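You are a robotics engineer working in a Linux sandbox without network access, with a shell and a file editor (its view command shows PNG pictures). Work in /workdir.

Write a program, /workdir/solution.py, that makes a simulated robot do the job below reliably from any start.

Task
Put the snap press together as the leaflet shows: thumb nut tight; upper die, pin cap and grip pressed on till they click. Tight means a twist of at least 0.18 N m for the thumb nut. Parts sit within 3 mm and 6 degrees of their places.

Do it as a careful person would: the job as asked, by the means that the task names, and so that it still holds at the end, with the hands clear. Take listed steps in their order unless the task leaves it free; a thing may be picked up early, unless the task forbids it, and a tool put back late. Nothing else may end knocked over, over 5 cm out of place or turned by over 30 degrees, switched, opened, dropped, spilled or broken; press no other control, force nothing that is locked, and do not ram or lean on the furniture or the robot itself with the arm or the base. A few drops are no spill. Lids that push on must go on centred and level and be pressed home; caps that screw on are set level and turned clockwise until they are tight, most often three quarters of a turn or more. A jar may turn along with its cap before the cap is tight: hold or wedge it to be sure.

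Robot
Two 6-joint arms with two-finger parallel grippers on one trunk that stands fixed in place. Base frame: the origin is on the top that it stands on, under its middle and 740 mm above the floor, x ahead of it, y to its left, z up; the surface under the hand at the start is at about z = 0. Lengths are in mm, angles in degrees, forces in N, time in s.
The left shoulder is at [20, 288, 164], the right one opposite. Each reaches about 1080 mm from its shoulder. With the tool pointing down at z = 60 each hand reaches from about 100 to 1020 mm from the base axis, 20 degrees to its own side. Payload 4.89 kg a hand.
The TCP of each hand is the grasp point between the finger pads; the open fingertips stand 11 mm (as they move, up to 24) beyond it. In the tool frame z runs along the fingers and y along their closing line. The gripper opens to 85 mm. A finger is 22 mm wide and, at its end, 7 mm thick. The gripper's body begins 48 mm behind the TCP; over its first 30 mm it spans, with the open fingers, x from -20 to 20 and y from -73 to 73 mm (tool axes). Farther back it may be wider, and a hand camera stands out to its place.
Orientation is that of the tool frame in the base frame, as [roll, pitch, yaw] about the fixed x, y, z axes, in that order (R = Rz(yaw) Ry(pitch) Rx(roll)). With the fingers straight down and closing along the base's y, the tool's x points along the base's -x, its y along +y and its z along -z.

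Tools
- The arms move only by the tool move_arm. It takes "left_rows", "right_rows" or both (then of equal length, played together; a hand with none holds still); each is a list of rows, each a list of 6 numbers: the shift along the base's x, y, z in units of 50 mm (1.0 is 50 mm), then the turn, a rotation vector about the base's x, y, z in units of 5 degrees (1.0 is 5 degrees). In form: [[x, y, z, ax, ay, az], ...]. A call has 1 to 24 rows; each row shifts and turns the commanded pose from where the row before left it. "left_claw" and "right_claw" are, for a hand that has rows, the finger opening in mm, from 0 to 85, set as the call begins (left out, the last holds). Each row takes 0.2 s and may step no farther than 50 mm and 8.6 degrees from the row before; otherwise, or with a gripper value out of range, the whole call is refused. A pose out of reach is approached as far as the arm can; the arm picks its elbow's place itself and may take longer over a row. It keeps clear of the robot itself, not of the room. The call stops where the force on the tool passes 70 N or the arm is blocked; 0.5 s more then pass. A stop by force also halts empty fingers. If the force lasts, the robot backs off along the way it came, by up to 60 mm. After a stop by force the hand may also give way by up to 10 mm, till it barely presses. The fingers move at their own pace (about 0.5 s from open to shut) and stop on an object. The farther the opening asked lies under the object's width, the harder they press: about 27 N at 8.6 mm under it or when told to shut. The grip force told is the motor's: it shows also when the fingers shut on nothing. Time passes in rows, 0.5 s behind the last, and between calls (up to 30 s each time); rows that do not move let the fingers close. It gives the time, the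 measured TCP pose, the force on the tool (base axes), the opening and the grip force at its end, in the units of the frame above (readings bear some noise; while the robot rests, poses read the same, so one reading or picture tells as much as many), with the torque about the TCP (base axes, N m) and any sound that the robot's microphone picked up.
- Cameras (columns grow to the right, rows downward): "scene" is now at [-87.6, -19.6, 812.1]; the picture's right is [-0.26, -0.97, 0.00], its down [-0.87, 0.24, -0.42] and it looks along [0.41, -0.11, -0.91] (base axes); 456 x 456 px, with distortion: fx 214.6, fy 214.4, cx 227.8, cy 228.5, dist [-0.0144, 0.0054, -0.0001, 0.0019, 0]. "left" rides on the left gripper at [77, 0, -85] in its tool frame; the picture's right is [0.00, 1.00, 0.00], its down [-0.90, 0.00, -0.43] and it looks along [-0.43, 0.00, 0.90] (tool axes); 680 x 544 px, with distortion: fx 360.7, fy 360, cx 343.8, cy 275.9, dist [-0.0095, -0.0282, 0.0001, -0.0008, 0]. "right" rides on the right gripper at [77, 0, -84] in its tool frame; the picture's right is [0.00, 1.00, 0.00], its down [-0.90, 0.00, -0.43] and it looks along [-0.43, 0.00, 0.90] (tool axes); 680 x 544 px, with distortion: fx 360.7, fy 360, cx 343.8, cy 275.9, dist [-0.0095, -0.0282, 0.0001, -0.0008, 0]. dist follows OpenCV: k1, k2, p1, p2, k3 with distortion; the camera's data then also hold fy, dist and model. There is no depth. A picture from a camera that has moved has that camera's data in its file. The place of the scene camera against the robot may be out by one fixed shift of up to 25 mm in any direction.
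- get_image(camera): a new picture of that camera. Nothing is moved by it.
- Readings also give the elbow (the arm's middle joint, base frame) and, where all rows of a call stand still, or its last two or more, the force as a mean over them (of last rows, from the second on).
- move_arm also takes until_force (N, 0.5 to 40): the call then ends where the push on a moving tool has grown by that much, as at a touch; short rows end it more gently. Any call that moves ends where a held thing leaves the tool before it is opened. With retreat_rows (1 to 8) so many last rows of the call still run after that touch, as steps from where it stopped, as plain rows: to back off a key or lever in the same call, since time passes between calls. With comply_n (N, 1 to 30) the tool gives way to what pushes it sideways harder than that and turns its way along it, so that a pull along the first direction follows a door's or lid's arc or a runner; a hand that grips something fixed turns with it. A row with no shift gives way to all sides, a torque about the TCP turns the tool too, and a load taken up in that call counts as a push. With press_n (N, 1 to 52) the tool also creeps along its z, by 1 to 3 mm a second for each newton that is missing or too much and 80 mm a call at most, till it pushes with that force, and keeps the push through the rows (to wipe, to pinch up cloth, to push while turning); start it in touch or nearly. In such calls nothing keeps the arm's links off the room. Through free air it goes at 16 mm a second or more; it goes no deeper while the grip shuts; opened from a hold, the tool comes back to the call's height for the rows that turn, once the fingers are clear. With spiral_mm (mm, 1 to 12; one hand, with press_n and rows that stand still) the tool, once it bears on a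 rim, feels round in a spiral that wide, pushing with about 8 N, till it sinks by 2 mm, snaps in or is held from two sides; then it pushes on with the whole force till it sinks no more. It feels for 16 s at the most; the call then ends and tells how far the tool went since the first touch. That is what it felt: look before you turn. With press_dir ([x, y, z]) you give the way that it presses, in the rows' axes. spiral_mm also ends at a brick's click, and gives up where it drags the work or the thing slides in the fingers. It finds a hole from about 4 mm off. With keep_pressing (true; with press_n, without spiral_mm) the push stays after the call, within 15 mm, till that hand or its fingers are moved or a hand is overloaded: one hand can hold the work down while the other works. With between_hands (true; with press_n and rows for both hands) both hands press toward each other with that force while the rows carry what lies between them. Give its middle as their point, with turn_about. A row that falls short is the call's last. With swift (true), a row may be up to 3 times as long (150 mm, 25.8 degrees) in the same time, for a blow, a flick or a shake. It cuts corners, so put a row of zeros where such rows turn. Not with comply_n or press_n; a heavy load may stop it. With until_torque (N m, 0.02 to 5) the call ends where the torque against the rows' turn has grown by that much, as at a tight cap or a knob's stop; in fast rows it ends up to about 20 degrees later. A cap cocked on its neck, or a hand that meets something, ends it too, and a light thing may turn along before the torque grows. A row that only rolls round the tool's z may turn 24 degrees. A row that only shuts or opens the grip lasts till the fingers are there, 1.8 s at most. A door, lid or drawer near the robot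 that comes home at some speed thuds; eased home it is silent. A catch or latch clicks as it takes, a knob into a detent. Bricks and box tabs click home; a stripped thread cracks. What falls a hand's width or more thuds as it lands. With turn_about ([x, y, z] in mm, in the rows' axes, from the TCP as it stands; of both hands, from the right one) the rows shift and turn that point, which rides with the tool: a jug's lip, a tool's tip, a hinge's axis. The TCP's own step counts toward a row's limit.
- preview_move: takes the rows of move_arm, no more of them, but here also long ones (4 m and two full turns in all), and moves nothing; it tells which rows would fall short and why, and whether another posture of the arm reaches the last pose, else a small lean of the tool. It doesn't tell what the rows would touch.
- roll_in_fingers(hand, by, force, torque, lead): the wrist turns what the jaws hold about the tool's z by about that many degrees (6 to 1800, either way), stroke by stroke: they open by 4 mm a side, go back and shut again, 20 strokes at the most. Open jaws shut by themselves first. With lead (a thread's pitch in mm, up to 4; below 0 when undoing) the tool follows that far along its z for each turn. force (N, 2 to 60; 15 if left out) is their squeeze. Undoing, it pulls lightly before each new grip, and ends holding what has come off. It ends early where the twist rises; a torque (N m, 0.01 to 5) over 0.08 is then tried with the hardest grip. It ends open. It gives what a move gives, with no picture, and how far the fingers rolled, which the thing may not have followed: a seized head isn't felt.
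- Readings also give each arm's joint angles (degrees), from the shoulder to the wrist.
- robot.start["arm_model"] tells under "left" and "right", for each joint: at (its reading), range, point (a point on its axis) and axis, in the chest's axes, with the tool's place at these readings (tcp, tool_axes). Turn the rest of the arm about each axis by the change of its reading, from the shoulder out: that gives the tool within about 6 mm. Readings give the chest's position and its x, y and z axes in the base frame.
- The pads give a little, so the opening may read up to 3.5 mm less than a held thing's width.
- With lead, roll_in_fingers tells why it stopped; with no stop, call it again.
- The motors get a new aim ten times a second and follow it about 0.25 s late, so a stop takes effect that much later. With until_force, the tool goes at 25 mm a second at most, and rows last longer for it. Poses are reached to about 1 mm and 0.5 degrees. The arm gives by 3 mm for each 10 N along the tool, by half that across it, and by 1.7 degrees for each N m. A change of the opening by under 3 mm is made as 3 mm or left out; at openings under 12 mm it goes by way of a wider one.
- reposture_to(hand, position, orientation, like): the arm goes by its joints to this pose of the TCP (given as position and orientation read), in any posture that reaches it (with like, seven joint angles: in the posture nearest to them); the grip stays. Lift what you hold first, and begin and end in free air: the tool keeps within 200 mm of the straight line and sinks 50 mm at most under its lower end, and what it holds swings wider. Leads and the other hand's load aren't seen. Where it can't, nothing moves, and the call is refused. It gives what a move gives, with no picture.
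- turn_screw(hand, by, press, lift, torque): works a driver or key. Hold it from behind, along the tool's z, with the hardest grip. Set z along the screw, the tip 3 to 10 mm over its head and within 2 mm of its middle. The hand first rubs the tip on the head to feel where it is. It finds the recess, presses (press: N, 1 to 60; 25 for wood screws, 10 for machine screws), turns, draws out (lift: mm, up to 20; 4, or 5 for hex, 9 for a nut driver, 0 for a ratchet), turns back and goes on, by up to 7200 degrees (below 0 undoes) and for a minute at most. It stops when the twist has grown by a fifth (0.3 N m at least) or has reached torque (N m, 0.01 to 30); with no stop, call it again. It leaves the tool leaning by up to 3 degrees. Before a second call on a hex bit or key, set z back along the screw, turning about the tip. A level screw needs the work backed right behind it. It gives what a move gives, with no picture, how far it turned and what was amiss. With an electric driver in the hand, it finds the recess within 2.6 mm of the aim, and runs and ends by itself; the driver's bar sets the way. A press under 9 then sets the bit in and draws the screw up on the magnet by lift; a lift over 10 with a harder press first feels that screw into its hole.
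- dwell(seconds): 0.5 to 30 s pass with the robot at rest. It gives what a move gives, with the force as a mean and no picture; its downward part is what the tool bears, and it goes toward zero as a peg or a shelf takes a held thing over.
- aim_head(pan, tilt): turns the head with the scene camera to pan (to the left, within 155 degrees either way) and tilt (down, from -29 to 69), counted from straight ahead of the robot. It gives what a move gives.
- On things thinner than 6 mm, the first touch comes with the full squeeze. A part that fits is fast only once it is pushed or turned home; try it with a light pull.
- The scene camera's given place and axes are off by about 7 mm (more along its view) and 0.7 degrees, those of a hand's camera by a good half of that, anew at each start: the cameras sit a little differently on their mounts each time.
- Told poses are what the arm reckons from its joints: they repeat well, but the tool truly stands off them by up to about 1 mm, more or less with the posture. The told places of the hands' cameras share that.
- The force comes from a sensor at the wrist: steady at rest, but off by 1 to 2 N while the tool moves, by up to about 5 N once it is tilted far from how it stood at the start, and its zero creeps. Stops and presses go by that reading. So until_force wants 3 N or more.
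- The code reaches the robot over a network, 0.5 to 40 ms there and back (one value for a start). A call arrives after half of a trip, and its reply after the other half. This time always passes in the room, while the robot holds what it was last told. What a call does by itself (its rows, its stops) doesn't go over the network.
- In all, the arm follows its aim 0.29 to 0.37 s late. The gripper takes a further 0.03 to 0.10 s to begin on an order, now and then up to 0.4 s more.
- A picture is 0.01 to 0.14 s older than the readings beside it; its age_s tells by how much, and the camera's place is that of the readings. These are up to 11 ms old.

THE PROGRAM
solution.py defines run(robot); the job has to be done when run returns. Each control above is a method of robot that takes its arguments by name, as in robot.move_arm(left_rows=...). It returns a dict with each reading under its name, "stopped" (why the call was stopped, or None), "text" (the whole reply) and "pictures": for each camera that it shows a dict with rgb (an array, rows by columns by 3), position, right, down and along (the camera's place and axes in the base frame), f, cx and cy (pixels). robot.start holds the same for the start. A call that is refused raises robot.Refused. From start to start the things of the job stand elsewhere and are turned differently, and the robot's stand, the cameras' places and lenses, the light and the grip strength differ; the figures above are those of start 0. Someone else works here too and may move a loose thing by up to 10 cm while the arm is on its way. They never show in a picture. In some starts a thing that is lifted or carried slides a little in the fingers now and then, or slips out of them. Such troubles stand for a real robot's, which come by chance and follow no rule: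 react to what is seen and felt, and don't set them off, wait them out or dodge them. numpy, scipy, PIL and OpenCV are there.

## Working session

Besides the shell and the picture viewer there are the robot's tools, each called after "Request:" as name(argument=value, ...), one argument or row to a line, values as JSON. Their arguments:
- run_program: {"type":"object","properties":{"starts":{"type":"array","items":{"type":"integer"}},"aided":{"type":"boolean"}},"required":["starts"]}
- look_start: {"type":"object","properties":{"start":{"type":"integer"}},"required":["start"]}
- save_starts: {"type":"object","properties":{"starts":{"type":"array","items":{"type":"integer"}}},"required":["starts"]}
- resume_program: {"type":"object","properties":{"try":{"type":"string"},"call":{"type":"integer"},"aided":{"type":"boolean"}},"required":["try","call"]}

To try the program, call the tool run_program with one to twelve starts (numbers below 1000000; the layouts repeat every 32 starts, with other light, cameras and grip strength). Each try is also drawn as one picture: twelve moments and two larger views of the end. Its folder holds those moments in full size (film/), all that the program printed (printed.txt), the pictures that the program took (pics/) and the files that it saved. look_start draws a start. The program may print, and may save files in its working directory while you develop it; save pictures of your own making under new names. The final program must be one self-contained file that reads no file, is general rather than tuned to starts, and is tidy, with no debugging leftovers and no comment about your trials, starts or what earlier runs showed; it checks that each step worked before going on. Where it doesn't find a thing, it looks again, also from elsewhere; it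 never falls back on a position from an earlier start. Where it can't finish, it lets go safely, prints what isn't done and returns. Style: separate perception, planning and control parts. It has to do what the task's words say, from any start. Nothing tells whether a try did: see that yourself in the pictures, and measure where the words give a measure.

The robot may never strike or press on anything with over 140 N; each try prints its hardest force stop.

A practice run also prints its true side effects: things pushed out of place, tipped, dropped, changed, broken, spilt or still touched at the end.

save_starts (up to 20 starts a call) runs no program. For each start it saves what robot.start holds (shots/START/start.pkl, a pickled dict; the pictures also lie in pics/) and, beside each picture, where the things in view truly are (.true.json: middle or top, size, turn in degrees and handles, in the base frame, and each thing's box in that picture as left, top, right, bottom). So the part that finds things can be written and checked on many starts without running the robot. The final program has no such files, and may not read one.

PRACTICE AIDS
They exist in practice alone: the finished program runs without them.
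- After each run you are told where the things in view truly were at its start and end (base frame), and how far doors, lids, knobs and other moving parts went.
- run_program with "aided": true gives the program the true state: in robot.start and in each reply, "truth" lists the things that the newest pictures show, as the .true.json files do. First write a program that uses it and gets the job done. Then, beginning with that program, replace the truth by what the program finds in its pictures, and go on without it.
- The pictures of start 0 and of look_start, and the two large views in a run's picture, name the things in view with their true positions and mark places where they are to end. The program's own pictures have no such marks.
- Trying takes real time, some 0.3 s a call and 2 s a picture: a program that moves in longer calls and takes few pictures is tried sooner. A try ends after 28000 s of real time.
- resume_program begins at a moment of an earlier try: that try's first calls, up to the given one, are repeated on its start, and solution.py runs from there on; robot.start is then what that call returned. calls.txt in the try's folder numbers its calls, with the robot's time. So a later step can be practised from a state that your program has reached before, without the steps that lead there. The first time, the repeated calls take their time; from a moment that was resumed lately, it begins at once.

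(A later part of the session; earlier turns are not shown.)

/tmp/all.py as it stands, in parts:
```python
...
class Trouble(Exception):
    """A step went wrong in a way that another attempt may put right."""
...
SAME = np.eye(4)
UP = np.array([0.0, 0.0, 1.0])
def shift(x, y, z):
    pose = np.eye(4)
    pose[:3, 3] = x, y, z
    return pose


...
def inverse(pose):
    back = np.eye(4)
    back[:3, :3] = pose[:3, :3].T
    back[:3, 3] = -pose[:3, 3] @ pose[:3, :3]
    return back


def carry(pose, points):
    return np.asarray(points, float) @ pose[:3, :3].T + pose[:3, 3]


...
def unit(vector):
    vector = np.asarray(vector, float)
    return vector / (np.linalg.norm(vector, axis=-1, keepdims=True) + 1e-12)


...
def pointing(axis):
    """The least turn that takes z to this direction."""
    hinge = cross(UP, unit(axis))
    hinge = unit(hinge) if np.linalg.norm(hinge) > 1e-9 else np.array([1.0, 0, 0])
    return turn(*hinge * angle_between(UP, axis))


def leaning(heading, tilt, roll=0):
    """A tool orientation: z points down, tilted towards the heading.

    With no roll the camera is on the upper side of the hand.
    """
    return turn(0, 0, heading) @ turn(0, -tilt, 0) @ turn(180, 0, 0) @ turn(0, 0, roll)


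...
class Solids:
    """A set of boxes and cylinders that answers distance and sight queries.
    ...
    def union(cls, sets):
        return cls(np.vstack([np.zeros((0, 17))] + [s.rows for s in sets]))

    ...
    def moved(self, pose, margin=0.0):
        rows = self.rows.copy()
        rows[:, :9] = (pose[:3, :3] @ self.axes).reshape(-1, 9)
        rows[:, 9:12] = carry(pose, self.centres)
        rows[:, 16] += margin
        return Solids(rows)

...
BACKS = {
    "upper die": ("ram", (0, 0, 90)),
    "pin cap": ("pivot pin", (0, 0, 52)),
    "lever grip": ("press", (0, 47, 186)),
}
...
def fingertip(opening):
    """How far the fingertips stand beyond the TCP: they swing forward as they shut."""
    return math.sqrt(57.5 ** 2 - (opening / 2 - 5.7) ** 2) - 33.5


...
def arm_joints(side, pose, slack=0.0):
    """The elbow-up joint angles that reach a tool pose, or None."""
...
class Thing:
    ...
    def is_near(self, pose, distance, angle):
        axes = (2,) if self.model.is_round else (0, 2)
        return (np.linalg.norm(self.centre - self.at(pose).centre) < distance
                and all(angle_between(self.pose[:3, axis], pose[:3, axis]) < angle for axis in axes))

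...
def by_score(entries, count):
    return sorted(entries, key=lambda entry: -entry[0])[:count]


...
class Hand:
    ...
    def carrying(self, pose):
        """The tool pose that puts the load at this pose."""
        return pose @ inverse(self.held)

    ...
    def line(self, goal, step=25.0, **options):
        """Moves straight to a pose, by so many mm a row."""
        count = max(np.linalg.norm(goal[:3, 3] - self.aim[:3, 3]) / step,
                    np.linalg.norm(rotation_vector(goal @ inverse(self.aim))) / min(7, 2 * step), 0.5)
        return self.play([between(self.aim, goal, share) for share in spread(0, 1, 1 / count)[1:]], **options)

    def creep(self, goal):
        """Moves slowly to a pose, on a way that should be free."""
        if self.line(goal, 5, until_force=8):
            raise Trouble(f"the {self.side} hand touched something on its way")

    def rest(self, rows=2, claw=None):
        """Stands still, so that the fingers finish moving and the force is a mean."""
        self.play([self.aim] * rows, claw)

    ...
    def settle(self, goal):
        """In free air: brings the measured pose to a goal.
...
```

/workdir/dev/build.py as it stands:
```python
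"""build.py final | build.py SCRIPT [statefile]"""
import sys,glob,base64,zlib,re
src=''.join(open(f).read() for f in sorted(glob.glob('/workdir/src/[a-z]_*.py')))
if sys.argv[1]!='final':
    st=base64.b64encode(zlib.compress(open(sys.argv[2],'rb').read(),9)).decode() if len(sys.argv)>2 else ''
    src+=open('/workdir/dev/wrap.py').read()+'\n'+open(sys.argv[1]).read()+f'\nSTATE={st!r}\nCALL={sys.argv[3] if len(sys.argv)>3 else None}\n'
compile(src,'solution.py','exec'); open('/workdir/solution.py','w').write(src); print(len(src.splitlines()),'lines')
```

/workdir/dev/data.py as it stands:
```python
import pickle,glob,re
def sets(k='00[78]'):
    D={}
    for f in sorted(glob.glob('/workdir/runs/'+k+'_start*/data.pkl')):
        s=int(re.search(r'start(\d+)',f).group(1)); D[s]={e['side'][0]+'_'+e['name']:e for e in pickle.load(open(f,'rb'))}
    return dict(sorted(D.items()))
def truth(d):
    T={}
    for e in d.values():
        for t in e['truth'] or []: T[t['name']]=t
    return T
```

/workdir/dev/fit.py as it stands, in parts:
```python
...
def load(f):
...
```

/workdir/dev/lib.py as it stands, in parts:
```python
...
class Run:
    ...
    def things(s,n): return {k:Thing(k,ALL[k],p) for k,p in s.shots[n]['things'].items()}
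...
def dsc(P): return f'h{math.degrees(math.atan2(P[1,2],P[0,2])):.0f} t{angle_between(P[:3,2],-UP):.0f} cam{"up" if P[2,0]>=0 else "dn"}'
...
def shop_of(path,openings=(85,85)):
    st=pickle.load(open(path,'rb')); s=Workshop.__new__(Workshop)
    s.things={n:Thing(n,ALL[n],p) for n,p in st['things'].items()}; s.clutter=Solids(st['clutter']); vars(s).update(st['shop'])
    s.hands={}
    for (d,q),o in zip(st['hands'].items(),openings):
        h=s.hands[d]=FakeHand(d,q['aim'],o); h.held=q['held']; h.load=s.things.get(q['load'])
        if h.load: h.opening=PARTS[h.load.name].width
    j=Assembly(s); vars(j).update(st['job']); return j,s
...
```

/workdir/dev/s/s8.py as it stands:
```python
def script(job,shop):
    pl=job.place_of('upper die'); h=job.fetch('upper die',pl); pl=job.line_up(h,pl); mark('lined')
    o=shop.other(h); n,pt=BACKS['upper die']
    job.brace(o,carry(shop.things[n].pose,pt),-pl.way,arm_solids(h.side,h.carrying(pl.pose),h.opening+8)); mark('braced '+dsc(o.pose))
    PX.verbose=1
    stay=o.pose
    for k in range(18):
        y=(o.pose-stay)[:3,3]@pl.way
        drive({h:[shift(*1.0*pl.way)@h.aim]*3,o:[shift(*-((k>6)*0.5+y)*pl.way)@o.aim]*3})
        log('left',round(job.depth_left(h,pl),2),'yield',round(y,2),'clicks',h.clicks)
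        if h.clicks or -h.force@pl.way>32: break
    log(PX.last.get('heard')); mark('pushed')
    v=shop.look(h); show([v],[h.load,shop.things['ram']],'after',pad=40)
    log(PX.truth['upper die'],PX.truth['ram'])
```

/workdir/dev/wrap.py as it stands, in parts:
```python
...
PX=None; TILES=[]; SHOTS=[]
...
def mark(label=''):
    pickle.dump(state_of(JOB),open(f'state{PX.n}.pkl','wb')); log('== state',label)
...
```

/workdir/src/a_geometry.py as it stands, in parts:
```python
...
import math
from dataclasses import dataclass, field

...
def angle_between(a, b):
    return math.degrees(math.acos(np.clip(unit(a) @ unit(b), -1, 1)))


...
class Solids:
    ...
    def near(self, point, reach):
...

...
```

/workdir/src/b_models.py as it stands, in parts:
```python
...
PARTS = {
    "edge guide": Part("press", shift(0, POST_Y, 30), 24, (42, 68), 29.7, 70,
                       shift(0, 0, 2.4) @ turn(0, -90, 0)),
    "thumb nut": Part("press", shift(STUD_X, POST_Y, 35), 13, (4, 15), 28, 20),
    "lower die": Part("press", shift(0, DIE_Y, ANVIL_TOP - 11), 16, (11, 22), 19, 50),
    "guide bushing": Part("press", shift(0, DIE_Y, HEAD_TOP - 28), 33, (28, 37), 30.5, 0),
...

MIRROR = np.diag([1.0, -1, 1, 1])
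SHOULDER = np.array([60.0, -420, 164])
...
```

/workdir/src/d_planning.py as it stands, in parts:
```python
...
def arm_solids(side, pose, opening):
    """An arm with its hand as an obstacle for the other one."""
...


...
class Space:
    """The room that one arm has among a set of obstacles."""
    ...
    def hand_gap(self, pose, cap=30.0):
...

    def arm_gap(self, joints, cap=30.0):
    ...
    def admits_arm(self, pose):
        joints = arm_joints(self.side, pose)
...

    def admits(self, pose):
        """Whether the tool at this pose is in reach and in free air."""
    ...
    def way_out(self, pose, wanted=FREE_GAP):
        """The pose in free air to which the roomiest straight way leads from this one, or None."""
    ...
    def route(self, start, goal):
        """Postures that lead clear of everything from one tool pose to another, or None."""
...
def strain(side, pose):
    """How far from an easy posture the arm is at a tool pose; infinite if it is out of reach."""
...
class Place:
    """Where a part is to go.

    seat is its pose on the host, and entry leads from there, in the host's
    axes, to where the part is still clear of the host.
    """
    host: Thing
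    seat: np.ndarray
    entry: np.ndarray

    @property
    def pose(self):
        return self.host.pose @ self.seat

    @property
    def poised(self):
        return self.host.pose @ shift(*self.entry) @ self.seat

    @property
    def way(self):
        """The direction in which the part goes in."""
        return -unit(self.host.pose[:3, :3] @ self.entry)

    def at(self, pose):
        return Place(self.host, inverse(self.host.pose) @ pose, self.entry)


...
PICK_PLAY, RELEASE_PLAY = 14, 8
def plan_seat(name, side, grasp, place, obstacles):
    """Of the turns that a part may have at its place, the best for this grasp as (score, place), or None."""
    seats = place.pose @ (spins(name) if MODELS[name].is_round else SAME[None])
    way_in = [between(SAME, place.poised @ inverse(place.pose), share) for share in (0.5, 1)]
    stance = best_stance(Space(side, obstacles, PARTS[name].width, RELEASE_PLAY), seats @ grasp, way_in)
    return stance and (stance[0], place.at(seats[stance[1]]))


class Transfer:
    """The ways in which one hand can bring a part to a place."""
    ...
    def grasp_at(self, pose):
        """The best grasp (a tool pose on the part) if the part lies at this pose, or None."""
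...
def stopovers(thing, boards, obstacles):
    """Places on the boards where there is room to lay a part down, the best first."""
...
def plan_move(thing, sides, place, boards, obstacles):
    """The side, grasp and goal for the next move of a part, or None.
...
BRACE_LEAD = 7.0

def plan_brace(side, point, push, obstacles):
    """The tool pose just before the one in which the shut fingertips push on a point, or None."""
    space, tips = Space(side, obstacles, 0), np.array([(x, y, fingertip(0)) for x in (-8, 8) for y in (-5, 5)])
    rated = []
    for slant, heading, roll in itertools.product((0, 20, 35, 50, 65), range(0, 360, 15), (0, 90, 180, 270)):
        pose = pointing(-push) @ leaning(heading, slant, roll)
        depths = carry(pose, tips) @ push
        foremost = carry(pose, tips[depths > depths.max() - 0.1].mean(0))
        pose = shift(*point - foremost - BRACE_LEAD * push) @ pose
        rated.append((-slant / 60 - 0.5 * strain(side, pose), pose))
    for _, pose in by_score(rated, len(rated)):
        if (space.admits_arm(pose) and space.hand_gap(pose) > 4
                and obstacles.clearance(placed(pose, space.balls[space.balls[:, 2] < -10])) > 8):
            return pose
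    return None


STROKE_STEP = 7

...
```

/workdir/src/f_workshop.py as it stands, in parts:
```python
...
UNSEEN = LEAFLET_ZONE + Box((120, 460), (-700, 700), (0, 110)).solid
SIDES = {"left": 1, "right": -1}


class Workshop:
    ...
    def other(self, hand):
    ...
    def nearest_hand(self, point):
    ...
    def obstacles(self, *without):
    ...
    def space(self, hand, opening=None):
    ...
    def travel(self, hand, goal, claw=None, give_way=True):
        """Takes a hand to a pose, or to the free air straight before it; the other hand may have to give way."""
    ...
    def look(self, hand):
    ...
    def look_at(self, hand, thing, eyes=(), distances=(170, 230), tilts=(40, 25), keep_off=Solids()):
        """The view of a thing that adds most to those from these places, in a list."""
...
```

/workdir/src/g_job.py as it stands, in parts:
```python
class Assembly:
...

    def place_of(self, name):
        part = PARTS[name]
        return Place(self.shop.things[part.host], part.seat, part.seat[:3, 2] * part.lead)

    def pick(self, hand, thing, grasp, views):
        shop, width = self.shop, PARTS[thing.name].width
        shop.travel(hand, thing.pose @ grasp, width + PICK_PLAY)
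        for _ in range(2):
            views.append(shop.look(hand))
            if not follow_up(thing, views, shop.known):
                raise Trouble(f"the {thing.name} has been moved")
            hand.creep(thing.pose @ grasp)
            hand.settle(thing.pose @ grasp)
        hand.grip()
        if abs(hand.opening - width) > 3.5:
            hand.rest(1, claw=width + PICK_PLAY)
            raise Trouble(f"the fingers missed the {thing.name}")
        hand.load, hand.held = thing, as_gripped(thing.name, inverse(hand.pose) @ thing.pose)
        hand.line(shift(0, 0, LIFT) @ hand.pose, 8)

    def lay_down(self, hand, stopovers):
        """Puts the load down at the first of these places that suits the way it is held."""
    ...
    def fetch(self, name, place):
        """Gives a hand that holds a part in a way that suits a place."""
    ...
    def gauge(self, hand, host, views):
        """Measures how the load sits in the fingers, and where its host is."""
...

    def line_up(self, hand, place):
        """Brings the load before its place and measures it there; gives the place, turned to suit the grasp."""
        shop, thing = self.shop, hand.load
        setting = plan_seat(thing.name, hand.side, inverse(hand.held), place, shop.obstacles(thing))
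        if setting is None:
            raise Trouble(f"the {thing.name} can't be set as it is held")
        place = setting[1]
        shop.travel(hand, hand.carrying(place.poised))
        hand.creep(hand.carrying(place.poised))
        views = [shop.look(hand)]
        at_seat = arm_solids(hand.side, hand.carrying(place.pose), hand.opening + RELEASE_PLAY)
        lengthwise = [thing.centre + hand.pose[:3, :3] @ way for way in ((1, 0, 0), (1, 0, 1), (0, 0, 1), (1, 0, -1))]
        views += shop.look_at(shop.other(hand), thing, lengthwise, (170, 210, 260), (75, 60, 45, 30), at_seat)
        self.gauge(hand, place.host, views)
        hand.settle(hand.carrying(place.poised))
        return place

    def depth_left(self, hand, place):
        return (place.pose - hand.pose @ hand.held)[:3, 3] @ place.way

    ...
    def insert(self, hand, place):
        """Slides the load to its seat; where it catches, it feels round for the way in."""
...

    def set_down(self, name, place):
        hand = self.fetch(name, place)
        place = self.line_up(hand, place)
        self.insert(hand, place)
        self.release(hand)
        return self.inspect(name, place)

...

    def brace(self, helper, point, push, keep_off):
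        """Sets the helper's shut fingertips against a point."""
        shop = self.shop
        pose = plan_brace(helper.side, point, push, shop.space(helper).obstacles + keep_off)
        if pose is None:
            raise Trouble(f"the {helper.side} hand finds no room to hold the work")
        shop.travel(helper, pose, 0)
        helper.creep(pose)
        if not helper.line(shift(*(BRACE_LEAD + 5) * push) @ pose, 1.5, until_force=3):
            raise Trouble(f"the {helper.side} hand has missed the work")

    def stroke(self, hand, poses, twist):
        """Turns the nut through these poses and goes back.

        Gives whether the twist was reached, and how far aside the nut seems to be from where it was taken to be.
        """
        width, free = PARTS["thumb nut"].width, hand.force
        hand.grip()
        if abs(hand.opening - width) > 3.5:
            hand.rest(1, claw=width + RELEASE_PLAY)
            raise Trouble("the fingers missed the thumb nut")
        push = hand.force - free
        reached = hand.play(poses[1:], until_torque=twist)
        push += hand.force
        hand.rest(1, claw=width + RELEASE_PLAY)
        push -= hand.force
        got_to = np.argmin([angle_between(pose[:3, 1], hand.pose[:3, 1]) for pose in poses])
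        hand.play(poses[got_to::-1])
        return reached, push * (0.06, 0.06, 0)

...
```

```bash
cd /workdir && cut -c1-260 runs/029*/log.txt
```

```text
#479 t904   press [0.51, 0.65] [330.16  29.6   -0.13  -0.06   0.02  -0.24] [330.0, 30.0, 98.0]
#479 t904   gauge 0.47 h140 t50 camup views 2 d[ 0.32 -0.01 -1.28] r[-0.    0.07 -0.01] slack [0. 0. 0.] [-0.74 -0.77 -1.97] upper die c[331.37  -5.74  70.52] ax[ 0. -0. -1.] err[ 0.37 -0.74 -0.48] tilt 179 | host [  0.25 -34.57  79.53]
#480 t906 == state lined
#486 t924    [move_arm] {'until_force': 3} r:p[328.   -4.8 193.8] F[ 1.4 -0.5  0. ] T[0.09 0.15 0.04] o0.0 g34.8 stop=stopped in row 7 (right hand): ASKED 
#486 t924 == state braced h-1 t20 camup
#487 t925    [move_arm] {} l:p[330.6 479.  350.5] F[-0.1 -0.2 -0.1] T[ 0.02 -0.02  0.01] o13.7 g43.8 r:p[328.   -4.8 193.9] F[ 0.9 -0.6  0. ] T[0.11 0.12 0.05] o0.0 g35.5 stop= 
#487 t925 left -251.22 yield 0.0 clicks 0
#488 t926    [move_arm] {} l:p[330.6 479.1 351.5] F[ 0.3 -0.1 -0.2] T[0.02 0.03 0.01] o13.7 g43.5 r:p[328.1  -4.8 193.9] F[ 1.3 -0.2 -0.3] T[0.04 0.15 0.03] o0.0 g35.1 stop= 
#488 t926 left -252.22 yield 0.1 clicks 0
#489 t928    [move_arm] {} l:p[330.7 479.  352.5] F[ 0.   0.  -0.4] T[ 0.   -0.03  0.01] o13.7 g43.1 r:p[328.1  -4.8 193.9] F[ 1.6 -0.4 -0.5] T[0.08 0.18 0.04] o0.0 g35.5 stop= 
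#489 t928 left -253.23 yield 0.1 clicks 0
#490 t929    [move_arm] {} l:p[330.6 479.  353.4] F[ 0.1 -0.1 -0.6] T[0.01 0.01 0.  ] o13.7 g43.5 r:p[328.1  -4.8 193.9] F[ 1.5 -0.6 -0.2] T[0.09 0.17 0.04] o0.0 g35.2 stop= 
#490 t929 left -254.12 yield 0.1 clicks 0
#491 t930    [move_arm] {} l:p[330.7 479.  354.3] F[ 0.   0.  -0.6] T[ 0.   -0.01  0.  ] o13.7 g43.7 r:p[328.1  -4.8 193.9] F[ 1.  -0.2  0.1] T[0.06 0.11 0.03] o0.0 g34.9 stop= 
#491 t930 left -255.03 yield 0.1 clicks 0
#492 t931    [move_arm] {} l:p[330.6 479.  355.8] F[-0.2 -0.5 -0.5] T[ 0.06 -0.04 -0.01] o13.7 g43.6 r:p[328.1  -4.8 193.9] F[ 1.5 -0.4 -0.1] T[0.07 0.17 0.03] o0.0 g35.5 stop= 
#492 t931 left -256.52 yield 0.1 clicks 0
#493 t932    [move_arm] {} l:p[330.5 479.  356.8] F[ 0.1 -0.1 -0.5] T[0. 0. 0.] o13.7 g43.3 r:p[328.1  -4.8 193.9] F[ 1.1 -0.1 -0.2] T[0.04 0.1  0.02] o0.0 g35.3 stop= 
#493 t932 left -257.52 yield 0.1 clicks 0
#494 t934    [move_arm] {} l:p[330.6 478.9 357.9] F[ 0.1  0.  -0.6] T[-0.02  0.    0.  ] o13.7 g43.8 r:p[328.1  -4.8 193.8] F[ 1.3 -0.3  2. ] T[0.07 0.12 0.03] o0.0 g35.4 stop= 
#494 t934 left -258.62 yield 0.1 clicks 0
#495 t935    [move_arm] {} l:p[330.5 479.  358.9] F[-0.1 -0.1 -0.6] T[ 0.01 -0.02 -0.01] o13.7 g43.6 r:p[328.   -4.8 193.8] F[ 1.3 -0.8  4.1] T[0.06 0.12 0.03] o0.0 g35.3 stop= 
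#495 t935 left -259.62 yield 0.0 clicks 0
#496 t936    [move_arm] {} l:p[330.7 479.  359.5] F[ 0.  -0.2 -0.6] T[0.01 0.   0.  ] o13.7 g44.0 r:p[328.1  -4.7 193.8] F[ 1.3 -0.9  4.4] T[0.06 0.13 0.03] o0.0 g34.8 stop= 
#496 t936 left -260.22 yield 0.0 clicks 0
#497 t938    [move_arm] {} l:p[330.6 479.1 360.5] F[-0.4  0.1 -0.6] T[-0.02 -0.06  0.  ] o13.7 g43.9 r:p[328.1  -4.7 193.7] F[ 0.8 -1.3  6.7] T[0.06 0.09 0.03] o0.0 g35.2 stop= 
#497 t938 left -261.22 yield 0.0 clicks 0
#498 t939    [move_arm] {} l:p[330.6 479.  361.6] F[-0.2  0.  -0.5] T[-0.01 -0.04  0.  ] o13.7 g43.8 r:p[328.1  -4.7 193.7] F[ 1.2 -1.   6.1] T[0.02 0.11 0.02] o0.0 g35.3 stop= 
#498 t939 left -262.32 yield -0.1 clicks 0
#499 t940    [move_arm] {} l:p[330.6 478.9 362.5] F[ 0.   0.  -0.4] T[ 0.   -0.02 -0.01] o13.7 g44.0 r:p[328.1  -4.6 193.7] F[ 0.9 -1.2  6.8] T[0.07 0.11 0.04] o0.0 g35.2 stop= 
#499 t940 left -263.22 yield -0.1 clicks 0
#500 t941    [move_arm] {} l:p[330.7 479.1 363.4] F[ 0.1  0.1 -1. ] T[-0.03  0.   -0.01] o13.7 g44.6 r:p[328.1  -4.6 193.7] F[ 1.1 -1.4  8.8] T[0.   0.15 0.02] o0.0 g35.2 stop= 
#500 t941 left -264.13 yield -0.1 clicks 0
#501 t943    [move_arm] {} l:p[330.7 479.2 364.4] F[ 0.2 -0.2 -0.7] T[ 0.01  0.02 -0.01] o13.7 g44.0 r:p[328.1  -4.5 193.7] F[ 0.6 -1.6  9.2] T[0.03 0.08 0.03] o0.0 g34.9 stop= 
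#501 t943 left -265.13 yield -0.1 clicks 0
#502 t944    [move_arm] {} l:p[330.6 479.  366.1] F[ 0.  -0.1 -0.6] T[-0.01 -0.01 -0.01] o13.7 g43.3 r:p[328.1  -4.5 193.7] F[ 0.6 -1.5  8.8] T[0.01 0.08 0.02] o0.0 g35.7 stop= 
#502 t944 left -266.82 yield -0.1 clicks 0
#503 t945    [move_arm] {} l:p[330.6 478.9 367. ] F[ 0.1 -0.2 -0.7] T[ 0.02  0.   -0.01] o13.7 g43.2 r:p[328.1  -4.5 193.7] F[ 0.3 -2.  11.5] T[-0.02  0.1   0.01] o0.0 g35.3 stop= 
#503 t945 left -267.72 yield -0.1 clicks 0
#504 t946    [move_arm] {} l:p[330.3 478.9 367.9] F[-0.2  0.1 -0.4] T[-0.02 -0.02 -0.01] o13.7 g44.0 r:p[328.1  -4.5 193.7] F[ 0.3 -2.  11.4] T[-0.02  0.1   0.02] o0.0 g35.2 stop= 
#504 t946 left -268.62 yield -0.1 clicks 0
#504 t946 None
#504 t946 == state pushed
#505 t947    [move_arm] {} l:p[330.3 478.8 367.9] F[ 0.   0.2 -0.5] T[-0.04 -0.01 -0.02] o13.7 g44.2 stop= 
#506 t947 {'name': 'upper die', 'centre': [322.0, 479.0, 348.0], 'size': [14.0, 14.0, 16.0], 'yaw': 96.0, 'tilt': 130, 'foot_top_z': [337.0, 359.0]} {'name': 'ram', 'centre': [330.0, -4.0, 125.0], 'size': [25.0, 25.0, 90.0], 'yaw': 50.0, 'tilt': 180, 'foot_top
#506 t947 end
```

```bash
cd /workdir && cat > /tmp/t23.py <<'E'
exec(open('/workdir/dev/lib.py').read())
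job,shop=shop_of('/workdir/runs/029_start5/state480.pkl')
h,o=shop.hands['left'],shop.hands['right']
print(dsc(o.pose),o.pose[:3,3],arm_joints('right',o.pose),arm_joints('left',h.pose))
pl=job.place_of('upper die')
P=plan_brace('right',carry(shop.things['ram'].pose,(0,0,90)),-UP,shop.space(o).obstacles+arm_solids('left',shift(0,0,8)@h.pose,22))
S=shop.space(o,0); print(dsc(P),arm_joints('right',P),S.hand_gap(P),S.arm_gap(arm_joints('right',P)))
end=S.way_out(P); print(end[:3,3]-P[:3,3],S.hand_gap(end),shop.space(o).hand_gap(end),shop.space(o).hand_gap(o.pose))
t0=time.time(); print(shop.space(o).route(o.pose,end),time.time()-t0)
t0=time.time(); print(S.route(o.pose,end),time.time()-t0)
E
OMP_NUM_THREADS=1 python3 /tmp/t23.py
```

```text
h15 t60 camdn [280.37 -18.93 137.63] [ 64.34  20.65 143.94 213.04 131.07  30.21] [41.43 40.65 76.53 67.02 88.76  0.63]
h0 t20 camdn [ 48.88  -1.2  119.26 131.51 104.93 -42.9 ] 6.124149347643268 22.24249038401068
[-4.1  -0.    2.87] 8.966578311714855 -4.4270237185398855 30.0
None 0.0047855377197265625
None 1.3821749687194824
```

View /workdir/runs/029_start5/film.png

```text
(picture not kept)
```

```bash
cd /workdir && python3 - <<'E'
p='src/d_planning.py'; s=open(p).read()
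a=s.index('def plan_brace('); b=s.index('STROKE_STEP = 7')
s=s[:a]+'''def braces(side, point, push, obstacles):
    """Yields (score, tool pose) just short of where the shut fingertips push on a point, the best first."""
    space, tips = Space(side, obstacles, 0), np.array([(x, y, fingertip(0)) for x in (-8, 8) for y in (-5, 5)])
    rated = []
    for slant, heading, roll in itertools.product((1, 20, 35, 50, 65), range(0, 360, 30), (0, 90, 180, 270)):
        pose = pointing(-push) @ leaning(heading, slant, roll)
        depths = carry(pose, tips) @ push
        foremost = carry(pose, tips[depths > depths.max() - 0.5].mean(0))
        pose = shift(*point - foremost - BRACE_LEAD * push) @ pose
        rated.append((-slant / 150 - 0.15 * strain(side, pose), pose))
    for score, pose in by_score(rated, len(rated)):
        if space.admits_arm(pose) and space.hand_gap(pose) > 4 and space.admits(pose @ shift(0, 0, -25)):
            yield score, pose


def plan_push(name, sides, grasp, place, point, obstacles):
    """The turn of a part at its place and the helper's brace that leave each other room, or None.

    sides are those of the carrying hand and of the helper.
    """
    plans = []
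    for score, brace in itertools.islice(braces(sides[1], point, -place.way, obstacles), 60):
        helper = Solids.union([arm_solids(sides[1], brace @ shift(0, 0, back), 0) for back in (0, -20)])
        setting = plan_seat(name, sides[0], grasp, place, obstacles + helper.moved(SAME, -12))
        if setting is not None:
            plans.append((score + setting[0], (setting[1], brace)))
    return by_score(plans, 1)[0][1] if plans else None


'''+s[b:]
open(p,'w').write(s)

p='src/g_job.py'; s=open(p).read()
a=s.index('    def line_up('); b=s.index('    def depth_left(')
s=s[:a]+'''    def line_up(self, hand, place):
        """Brings the load before its place and measures it there."""
        shop, thing = self.shop, hand.load
        shop.travel(hand, hand.carrying(place.poised))
        hand.creep(hand.carrying(place.poised))
        views = [shop.look(hand)]
        at_seat = arm_solids(hand.side, hand.carrying(place.pose), hand.opening + RELEASE_PLAY)
        lengthwise = [thing.centre + hand.pose[:3, :3] @ way for way in ((1, 0, 0), (1, 0, 1), (0, 0, 1), (1, 0, -1))]
        views += shop.look_at(shop.other(hand), thing, lengthwise, (170, 210, 260), (75, 60, 45, 30), at_seat)
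        self.gauge(hand, place.host, views)
        hand.settle(hand.carrying(place.poised))

'''+s[b:]
s=s.replace('''        place = self.line_up(hand, place)
        self.insert''','''        _, place = plan_seat(name, hand.side, inverse(hand.held), place, self.shop.obstacles(hand.load))
        self.line_up(hand, place)
        self.insert''')
a=s.index('    def brace('); b=s.index('    def stroke(')
s=s[:a]+'''    def make_ready(self, name):
        """Lines up a push fit, with the helper's fingertips behind what takes it; gives the hand and the place."""
        shop, place = self.shop, self.place_of(name)
        hand = self.fetch(name, place)
        helper, back = shop.other(hand), shop.things[BACKS[name][0]]
        plan = plan_push(name, (hand.side, helper.side), inverse(hand.held), place, carry(back.pose, BACKS[name][1]),
                         shop.obstacles(hand.load))
        if plan is None:
            self.lay_down(hand, stopovers(hand.load, shop.boards, shop.obstacles(hand.load)))
            raise Trouble(f"there is no room for both hands at the {name}")
        place, brace = plan[0], inverse(back.pose) @ plan[1]
        self.line_up(hand, place)
        helper.rest(1, claw=0)
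        shop.travel(helper, back.pose @ brace)
        helper.creep(back.pose @ brace)
        if not hand.load.at(hand.pose @ hand.held).is_near(place.poised, 2, 2):
            shop.travel(hand, hand.carrying(place.poised), give_way=False)
            hand.creep(hand.carrying(place.poised))
            hand.settle(hand.carrying(place.poised))
        if not helper.line(shift(*-(BRACE_LEAD + 5) * place.way) @ helper.aim, 1.5, until_force=3):
            raise Trouble(f"the {helper.side} hand has missed the {back.name}")
        return hand, place

'''+s[b:]
open(p,'w').write(s)
p='dev/s/s8.py'; s=open(p).read()
a=s.index("    pl=job"); b=s.index("    PX.verbose=1")
s=s[:a]+"    h,pl=job.make_ready('upper die'); o=shop.other(h); mark('braced '+dsc(o.pose))\n"+s[b:]
open(p,'w').write(s)
E
cat > /tmp/t20.py <<'E'
exec(open('/workdir/dev/lib.py').read())
job,shop=shop_of('/workdir/runs/028_start5/state469.pkl')
h=shop.hands['left']
def pp(n,side,g,pl):
    t0=time.time(); o='left' if side=='right' else 'right'; b,pt=BACKS[n]
    r=plan_push(n,(side,o),g,pl,carry(shop.things[b].pose,pt),shop.obstacles(shop.things[n]))
    print(n,side,r and (dsc(r[0].pose@g),dsc(r[1]),r[1][:3,3],r[1][:3,1]),time.time()-t0)
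pp('upper die','left',inverse(h.held),job.place_of('upper die')); h.load=None; shop.things['upper die'].pose=job.place_of('upper die').pose
for n in ['press lever','pivot pin','pin cap','lever grip']:
    t=shop.things[n]; pl=job.place_of(n)
    if n in BACKS:
        for side in SIDES:
            g=Transfer(n,side,pl,shop.obstacles(t)).grasp_at(t.pose); pp(n,side,g,pl)
    t.pose=pl.pose
E
OMP_NUM_THREADS=1 python3 /tmp/t20.py; python3 dev/build.py dev/s/s8.py runs/028_start5/state469.pkl
```

```text
upper die left None 2.531440258026123
pin cap left ('h-172 t84 camdn', 'h31 t48 camdn', array([276.33,  53.22, 191.92]), array([0.  , 0.87, 0.5 ])) 4.6305201053619385
pin cap right ('h172 t51 camup', 'h-10 t73 camdn', array([272.69,  60.03, 181.15]), array([ 0.  ,  0.87, -0.5 ])) 3.4089152812957764
lever grip left None 0.44809842109680176
lever grip right ('h-107 t36 camup', 'h-100 t97 camup', array([330.45, 105.93, 173.02]), array([-0.87,  0.21,  0.45])) 0.6479794979095459
2190 lines
```

Request:
resume_program(
  try="028_start5",
  call=469,
  aided=true,
)

```text
start 5: the program ran to its end; ended at 888 s after 4 calls; force stops 0; side effects: none; picture: runs/030_start5/film.png
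truly, at the start (base frame, mm): lower die middle [388.0, 224.0, 31.0], turned 93.0 degrees; edge guide middle [357.0, -256.0, 29.0], turned 2.0 degrees; guide bushing middle [257.0, 258.0, 27.0], turned 147.0 degrees; return spring middle [301.0, 205.0, 21.0], turned 13.0 degrees; ram middle [383.0, 314.0, 53.0], turned 93.0 degrees; press lever middle [431.0, -233.0, 40.0], turned -88.0 degrees; pivot pin middle [275.0, -183.0, 34.0], turned 92.0 degrees; thumb nut middle [216.0, 399.0, 8.0], turned 38.0 degrees; upper die middle [268.0, 218.0, 16.0], turned 93.0 degrees; pin cap middle [313.0, -258.0, 15.0], turned 156.0 degrees; lever grip middle [316.0, -399.0, 12.0], turned 115.0 degrees; press leaflet middle [585.0, -240.0, 133.0], turned -90.0 degrees; small neck band middle [500.0, 347.0, 2.0], its own corners [[465.0, 268.0, 1.0], [531.0, 267.0, 1.0], [534.0, 268.0, 2.0], [468.0, 268.0, 3.0]], 56% lying open; lever board middle [357.0, -251.0, 15.0], turned -88.0 degrees; press frame middle [330.0, 30.0, 98.0], turned -90.0 degrees; small parts board middle [325.0, 266.0, 15.0], turned -87.0 degrees
truly, at the end (base frame, mm): lower die middle [330.0, -5.0, 44.0], turned 50.0 degrees; edge guide middle [325.0, 36.0, 41.0], turned -90.0 degrees; guide bushing middle [330.0, -5.0, 121.0], turned 112.0 degrees; return spring middle [330.0, -5.0, 147.0], turned -16.0 degrees; ram middle [330.0, -4.0, 125.0], turned 50.0 degrees; pivot pin middle [275.0, -183.0, 34.0], turned 93.0 degrees; thumb nut middle [260.0, 35.0, 42.0], turned -142.0 degrees; upper die middle [255.0, 262.0, 15.0], turned 137.0 degrees; pin cap middle [315.0, -257.0, 15.0], turned 157.0 degrees; lever grip middle [316.0, -399.0, 12.0], turned 115.0 degrees; small parts board middle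 [326.0, 266.0, 15.0], turned -87.0 degrees; press frame middle [330.0, 30.0, 98.0], turned -90.0 degrees; lever board middle [358.0, -249.0, 15.0], turned -87.0 degrees; small neck band middle [500.0, 347.0, 2.0], its own corners [[465.0, 268.0, 1.0], [531.0, 267.0, 1.0], [534.0, 268.0, 2.0], [468.0, 268.0, 3.0]], 56% lying open; press leaflet middle [585.0, -240.0, 133.0], turned -90.0 degrees; grey cardigan middle [295.0, 559.0, 28.0], its own corners (two of the hem, then the upper outer ends) [[303.0, 633.0, 3.0], [365.0, 480.0, 3.0], [294.0, 504.0, 5.0], [238.0, 561.0, 2.0]], the middle of its top edge [353.0, 586.0, 2.0], 16% lying open
Trouble('there is no room for both hands at the upper die')
```

```bash
cd /workdir && cut -c1-260 runs/030*/log.txt
```

```text
#471 t885   slide left -1.62 F[ 0.6  2.2 -1.5]
#473 t888 Traceback (most recent call last):
  File "solution.py", line 2172, in run
    try: script(JOB,JOB.shop)
         ~~~~~~^^^^^^^^^^^^^^
  File "solution.py", line 2177, in script
    h,pl=job.make_ready('upper die'); o=shop.other(h); mark('braced '+dsc(o.pose))
         ~~~~~~~~~~~~~~^^^^^^^^^^^^^
  File "solution.py", line 1985, in make_ready
    raise Trouble(f"there is no room for both hands at the {name}")
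<run_path>.Trouble: there is no room for both hands at the upper die

#473 t888 end
```

```bash
cd /workdir && cat > /tmp/t21.py <<'E'
exec(open('/workdir/dev/lib.py').read())
job,shop=shop_of('/workdir/runs/025_start5/state429.pkl')
t=shop.things['upper die']; ob=shop.obstacles(t); c=job.place_of(t.name).pose[:3,3]
for side in SIDES:
 o='left' if side=='right' else 'right'
 B=list(braces(o,carry(shop.things['ram'].pose,(0,0,90)),-UP,ob)); print(len(B))
 for roll in (0,180):
  for head in range(-10,191,20):
    P=shift(*c[:2],70.5)@leaning(head,50,roll)@shift(0,0,-24); P=shift(*(-2.7*unit(P[:3,2]*(1,1,0))))@P
    j=arm_joints(side,P)
    if j is None or not Space(side,ob,14,8).admits_arm(P): continue
    S=Space(o,arm_solids(side,P,22),0)
    R=[(k,b,S.hand_gap(b,60),S.arm_gap(arm_joints(o,b),60)) for k,(s,b) in enumerate(B)]
    ok=[r for r in R if r[2]>14 and r[3]>20]
    print(side,roll,head,len(ok),[(r[0],dsc(r[1]),round(r[2]),round(r[3])) for r in ok[:2]])
E
OMP_NUM_THREADS=1 python3 /tmp/t21.py
```

```text
156
left 0 -10 17 [(94, 'h180 t35 camup', 15, 60), (96, 'h150 t35 camdn', 15, 60)]
left 0 10 15 [(93, 'h-150 t35 camup', 15, 60), (94, 'h180 t35 camup', 15, 60)]
left 0 30 6 [(93, 'h-150 t35 camup', 15, 60), (132, 'h180 t50 camup', 15, 56)]
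left 0 70 0 []
left 0 90 0 []
left 0 110 0 []
left 0 130 3 [(122, 'h30 t35 camup', 15, 51), (144, 'h0 t50 camdn', 14, 38)]
left 0 150 7 [(111, 'h0 t35 camdn', 15, 30), (118, 'h30 t35 camdn', 14, 60)]
left 0 170 13 [(111, 'h0 t35 camdn', 16, 33), (113, 'h0 t35 camdn', 16, 60)]
left 0 190 20 [(104, 'h-30 t35 camdn', 14, 39), (105, 'h90 t35 camdn', 14, 60)]
left 180 -10 134 [(0, 'h-150 t1 camup', 28, 60), (1, 'h120 t1 camdn', 28, 60)]
left 180 10 123 [(0, 'h-150 t1 camup', 31, 60), (1, 'h120 t1 camdn', 30, 60)]
left 180 30 20 [(93, 'h-150 t35 camup', 15, 60), (94, 'h180 t35 camup', 21, 60)]
left 180 50 1 [(151, 'h150 t65 camdn', 18, 51)]
left 180 70 0 []
left 180 90 0 []
left 180 110 3 [(140, 'h30 t50 camdn', 21, 34), (149, 'h30 t50 camup', 21, 34)]
left 180 170 44 [(55, 'h-60 t20 camdn', 27, 26), (58, 'h-30 t20 camdn', 26, 22)]
left 180 190 93 [(5, 'h30 t1 camdn', 16, 31), (7, 'h60 t1 camdn', 14, 31)]
153
right 0 -10 14 [(93, 'h150 t35 camup', 14, 60), (94, 'h180 t35 camup', 15, 60)]
right 0 10 16 [(94, 'h180 t35 camup', 15, 60), (96, 'h-150 t35 camup', 15, 60)]
right 0 30 11 [(96, 'h-150 t35 camup', 17, 60), (97, 'h180 t35 camup', 14, 60)]
right 0 50 10 [(96, 'h-150 t35 camup', 15, 60), (98, 'h-150 t35 camup', 15, 60)]
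right 0 70 12 [(96, 'h-150 t35 camup', 14, 60), (97, 'h180 t35 camup', 15, 60)]
right 0 90 10 [(14, 'h-90 t1 camdn', 14, 60), (33, 'h-90 t1 camup', 14, 60)]
right 0 110 12 [(96, 'h-150 t35 camup', 15, 60), (108, 'h-60 t35 camdn', 16, 60)]
right 0 130 13 [(106, 'h30 t35 camup', 15, 49), (108, 'h-60 t35 camdn', 16, 60)]
right 0 150 14 [(5, 'h-30 t1 camdn', 14, 55), (74, 'h-30 t20 camup', 14, 60)]
right 0 170 14 [(103, 'h60 t35 camup', 15, 20), (106, 'h30 t35 camup', 14, 35)]
right 0 190 10 [(113, 'h0 t35 camup', 16, 33), (115, 'h0 t35 camdn', 15, 60)]
right 180 -10 115 [(0, 'h150 t1 camup', 30, 60), (1, 'h-120 t1 camup', 30, 60)]
right 180 10 128 [(0, 'h150 t1 camup', 28, 60), (1, 'h-120 t1 camup', 28, 60)]
right 180 30 126 [(0, 'h150 t1 camup', 27, 60), (1, 'h-120 t1 camup', 28, 60)]
right 180 50 128 [(0, 'h150 t1 camup', 29, 60), (1, 'h-120 t1 camup', 29, 60)]
right 180 70 129 [(0, 'h150 t1 camup', 29, 60), (1, 'h-120 t1 camup', 29, 60)]
right 180 90 125 [(0, 'h150 t1 camup', 28, 60), (1, 'h-120 t1 camup', 28, 60)]
right 180 110 128 [(0, 'h150 t1 camup', 28, 60), (1, 'h-120 t1 camup', 29, 60)]
right 180 130 121 [(0, 'h150 t1 camup', 31, 60), (1, 'h-120 t1 camup', 31, 60)]
right 180 150 97 [(0, 'h150 t1 camup', 33, 50), (1, 'h-120 t1 camup', 33, 54)]
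right 180 170 77 [(5, 'h-30 t1 camdn', 15, 30), (8, 'h180 t1 camup', 16, 24)]
right 180 190 34 [(55, 'h60 t20 camup', 27, 25), (58, 'h30 t20 camup', 26, 20)]
```

```bash
cd /workdir && python3 - <<'E'
p='src/d_planning.py'; s=open(p).read()
a=s.index('def braces('); b=s.index('STROKE_STEP = 7')
s=s[:a]+'''def braces(side, point, push, obstacles):
    """Yields tool poses just short of where the shut fingertips push on a point, the best first."""
    space, tips = Space(side, obstacles, 0), np.array([(x, y, fingertip(0)) for x in (-8, 8) for y in (-5, 5)])
    rated = []
    for slant, heading, roll in itertools.product((0, 20, 35, 50, 65), range(0, 360, 30), (0, 90, 180, 270)):
        pose = pointing(-push) @ leaning(heading, slant, roll)
        depths = carry(pose, tips) @ push
        foremost = carry(pose, tips[depths > depths.max() - 0.5].mean(0))
        pose = shift(*point - foremost - BRACE_LEAD * push) @ pose
        rated.append((-slant / 150 - 0.15 * strain(side, pose), pose))
    for _, pose in by_score(rated, len(rated)):
        if space.admits_arm(pose) and space.hand_gap(pose) > 4 and space.admits(pose @ shift(0, 0, -25)):
            yield pose


'''+s[b:]
s=s.replace('''    axes, to where the part is still clear of the host.
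    """''','''    axes, to where the part is still clear of the host.  helpers tells, for
    each hand that may bring the part, what room the other one needs there.
    """''')
s=s.replace('''    entry: np.ndarray

''','''    entry: np.ndarray
    helpers: dict = field(default_factory=lambda: {side: Solids() for side in SIDES})

''')
s=s.replace("return Place(self.host, inverse(self.host.pose) @ pose, self.entry)","return replace(self, seat=inverse(self.host.pose) @ pose)")
s=s.replace('''    seats = place.pose @ (spins''','''    if side not in place.helpers:
        return None
    obstacles += place.helpers[side]
    seats = place.pose @ (spins''')
open(p,'w').write(s)
p='src/a_geometry.py'; s=open(p).read()
s=s.replace("import dataclass, field","import dataclass, field, replace")
open(p,'w').write(s)
p='src/b_models.py'; s=open(p).read()
s=s.replace('MIRROR = np.diag','SIDES = {"left": 1, "right": -1}\nMIRROR = np.diag')
open(p,'w').write(s)
p='src/f_workshop.py'; s=open(p).read()
s=s.replace('SIDES = {"left": 1, "right": -1}\n','')
open(p,'w').write(s)

p='src/g_job.py'; s=open(p).read()
a=s.index('    def place_of('); b=s.index('    def pick(')
s=s[:a]+'''    def braces(self, helper, name, place, obstacles):
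        back, point = BACKS[name]
        return braces(helper.side, carry(self.shop.things[back].pose, point), -place.way, obstacles)

    def place_of(self, name):
        shop, part = self.shop, PARTS[name]
        place = Place(shop.things[part.host], part.seat, part.seat[:3, 2] * part.lead)
        if name not in BACKS:
            return place
        return replace(place, helpers={
            shop.other(helper).side: arm_solids(helper.side, brace, 0).moved(SAME, -14)
            for helper in shop.hands.values()
            for brace in itertools.islice(self.braces(helper, name, place, shop.obstacles()), 1)})

'''+s[b:]
a=s.index('    def make_ready('); b=s.index('    def stroke(')
s=s[:a]+'''    def brace(self, hand, place):
        """Sets the other hand's shut fingertips behind what takes this one's load."""
        shop, helper = self.shop, self.shop.other(hand)
        obstacles = shop.space(helper).obstacles + arm_solids(hand.side, hand.carrying(place.pose), hand.opening)
        brace = next(self.braces(helper, hand.load.name, place, obstacles), None)
        if brace is None:
            raise Trouble(f"there is no room for both hands at the {hand.load.name}")
        poised = hand.aim
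        helper.rest(1, claw=0)
        shop.travel(helper, brace)
        helper.creep(brace)
        if not np.allclose(hand.aim, poised):
            shop.travel(hand, poised, give_way=False)
            hand.creep(poised)
        if not helper.line(shift(*-(BRACE_LEAD + 5) * place.way) @ brace, 1.5, until_force=3):
            raise Trouble(f"the {helper.side} hand has missed the {BACKS[hand.load.name][0]}")

'''+s[b:]
a=s.index('    def set_down('); b=s.index('        self.insert(hand, place)\n        self.release')
s=s[:a]+'''    def bring(self, name, place):
        """Lines a part up before a place; gives the hand, and the place as turned to suit the grasp."""
        hand = self.fetch(name, place)
        setting = plan_seat(name, hand.side, inverse(hand.held), place, self.shop.obstacles(hand.load))
        if setting is None:
            raise Trouble(f"the {name} can't be set as it is held")
        self.line_up(hand, setting[1])
        return hand, setting[1]

    def set_down(self, name, place):
        hand, place = self.bring(name, place)
'''+s[b:]
open(p,'w').write(s)
p='dev/s/s8.py'; s=open(p).read()
s=s.replace("h,pl=job.make_ready('upper die');","h,pl=job.bring('upper die',job.place_of('upper die')); job.brace(h,pl);")
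open(p,'w').write(s)
E
cat > /tmp/t20.py <<'E'
exec(open('/workdir/dev/lib.py').read())
job,shop=shop_of('/workdir/runs/025_start5/state429.pkl')
dy=float(sys.argv[1]); M=shift(0,dy,0)
for t in shop.things.values(): t.pose=M@t.pose
shop.clutter=shop.clutter.moved(M)
def mv(t,pl):
    t0=time.time(); ob=shop.obstacles(t); near=shop.nearest_hand(t.centre)
    r=plan_move(t,[near.side,shop.other(near).side],pl,shop.boards,ob)
    if r is None: print(t.name,None,list(pl.helpers),time.time()-t0); t.pose=pl.pose; return
    side,g,goal=r
    q=plan_seat(t.name,side,g,goal,ob)[1]; S=Space(side,ob,PARTS[t.name].width,8)
    tip=carry(g,(0,0,24))
    print(t.name,side,goal.host.name,q.pose[:3,3].round(),'tip r,h',round(np.hypot(*tip[:2]),1),round(tip[2],1),'slant',round(angle_between(g[:3,2],-UP)),dsc(t.pose@g),dsc(q.pose@g),[round(float(S.hand_gap(x@g)),1) for x in (t.pose,q.pose,q.poised)],round(time.time()-t0,1))
    t.pose=q.pose
    if goal is not pl: t.pose=shift(0,0,-1.5)@t.pose; mv(t,pl)
    elif t.name in BACKS:
        o=shop.other(shop.hands[side]); b=next(job.braces(o,t.name,pl,ob+arm_solids(side,q.pose@g,20)+arm_solids(side,q.poised@g,20)),None); print('     brace',b is not None and dsc(b))
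for n in ['upper die','press lever','pivot pin','pin cap','lever grip']: mv(shop.things[n],job.place_of(n))
E
export OMP_NUM_THREADS=1; python3 /tmp/t20.py 0 > /tmp/a.txt & python3 /tmp/t20.py -150 > /tmp/b.txt; wait; cat /tmp/a.txt /tmp/b.txt
```

```text
upper die left small board [250. 257.  16.] tip r,h 1.3 7.0 slant 140 h163 t40 camup h48 t50 camdn [2.2, 1.5, 9.5] 38.1
upper die left ram [330.  -5.  86.] tip r,h 2.7 15.5 slant 130 h48 t40 camup h-170 t50 camdn [2.8, 1.6, 2.4] 12.2
     brace h-55 t0 camup
press lever right press [330.  60. 181.] tip r,h 53.5 -8.0 slant 0 h1 t0 camup h29 t0 camdn [12.2, 2.7, 26.9] 0.4
pivot pin right press [357.  60. 181.] tip r,h 7.0 53.5 slant 60 h142 t60 camup h-0 t30 camdn [22.9, 2.1, 30.0] 1.9
pin cap right pivot pin [347.  60. 181.] tip r,h 7.2 7.5 slant 40 h130 t37 camdn h172 t51 camup [1.2, 2.3, 9.3] 4.7
     brace h-10 t73 camdn
lever grip right press lever [330. -53. 184.] tip r,h 5.7 41.0 slant 100 h-124 t18 camup h-107 t36 camup [1.2, 6.5, 30.0] 9.9
     brace h-100 t97 camup
upper die left small board [250. 107.  16.] tip r,h 0.0 6.2 slant 130 h163 t50 camup h48 t40 camdn [1.6, 1.6, 9.6] 36.5
upper die left ram [ 330. -155.   86.] tip r,h 2.7 15.5 slant 130 h48 t40 camup h-170 t50 camdn [2.8, 1.6, 2.4] 11.3
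     brace h-55 t0 camdn
press lever right press [330. -90. 181.] tip r,h 53.5 -8.0 slant 0 h1 t0 camup h29 t0 camdn [12.2, 2.7, 26.9] 0.4
pivot pin right press [357. -90. 181.] tip r,h 7.0 53.5 slant 60 h142 t60 camup h-0 t30 camdn [22.9, 2.1, 30.0] 1.9
pin cap left pivot pin [347. -90. 181.] tip r,h 7.2 10.0 slant 40 h-166 t38 camdn h-172 t51 camup [2.9, 4.7, 11.1] 35.7
     brace h-0 t55 camdn
lever grip right press lever [ 330. -203.  184.] tip r,h 5.7 41.0 slant 100 h-124 t18 camup h-134 t46 camup [1.2, 6.5, 30.0] 11.1
     brace h-90 t65 camup
```

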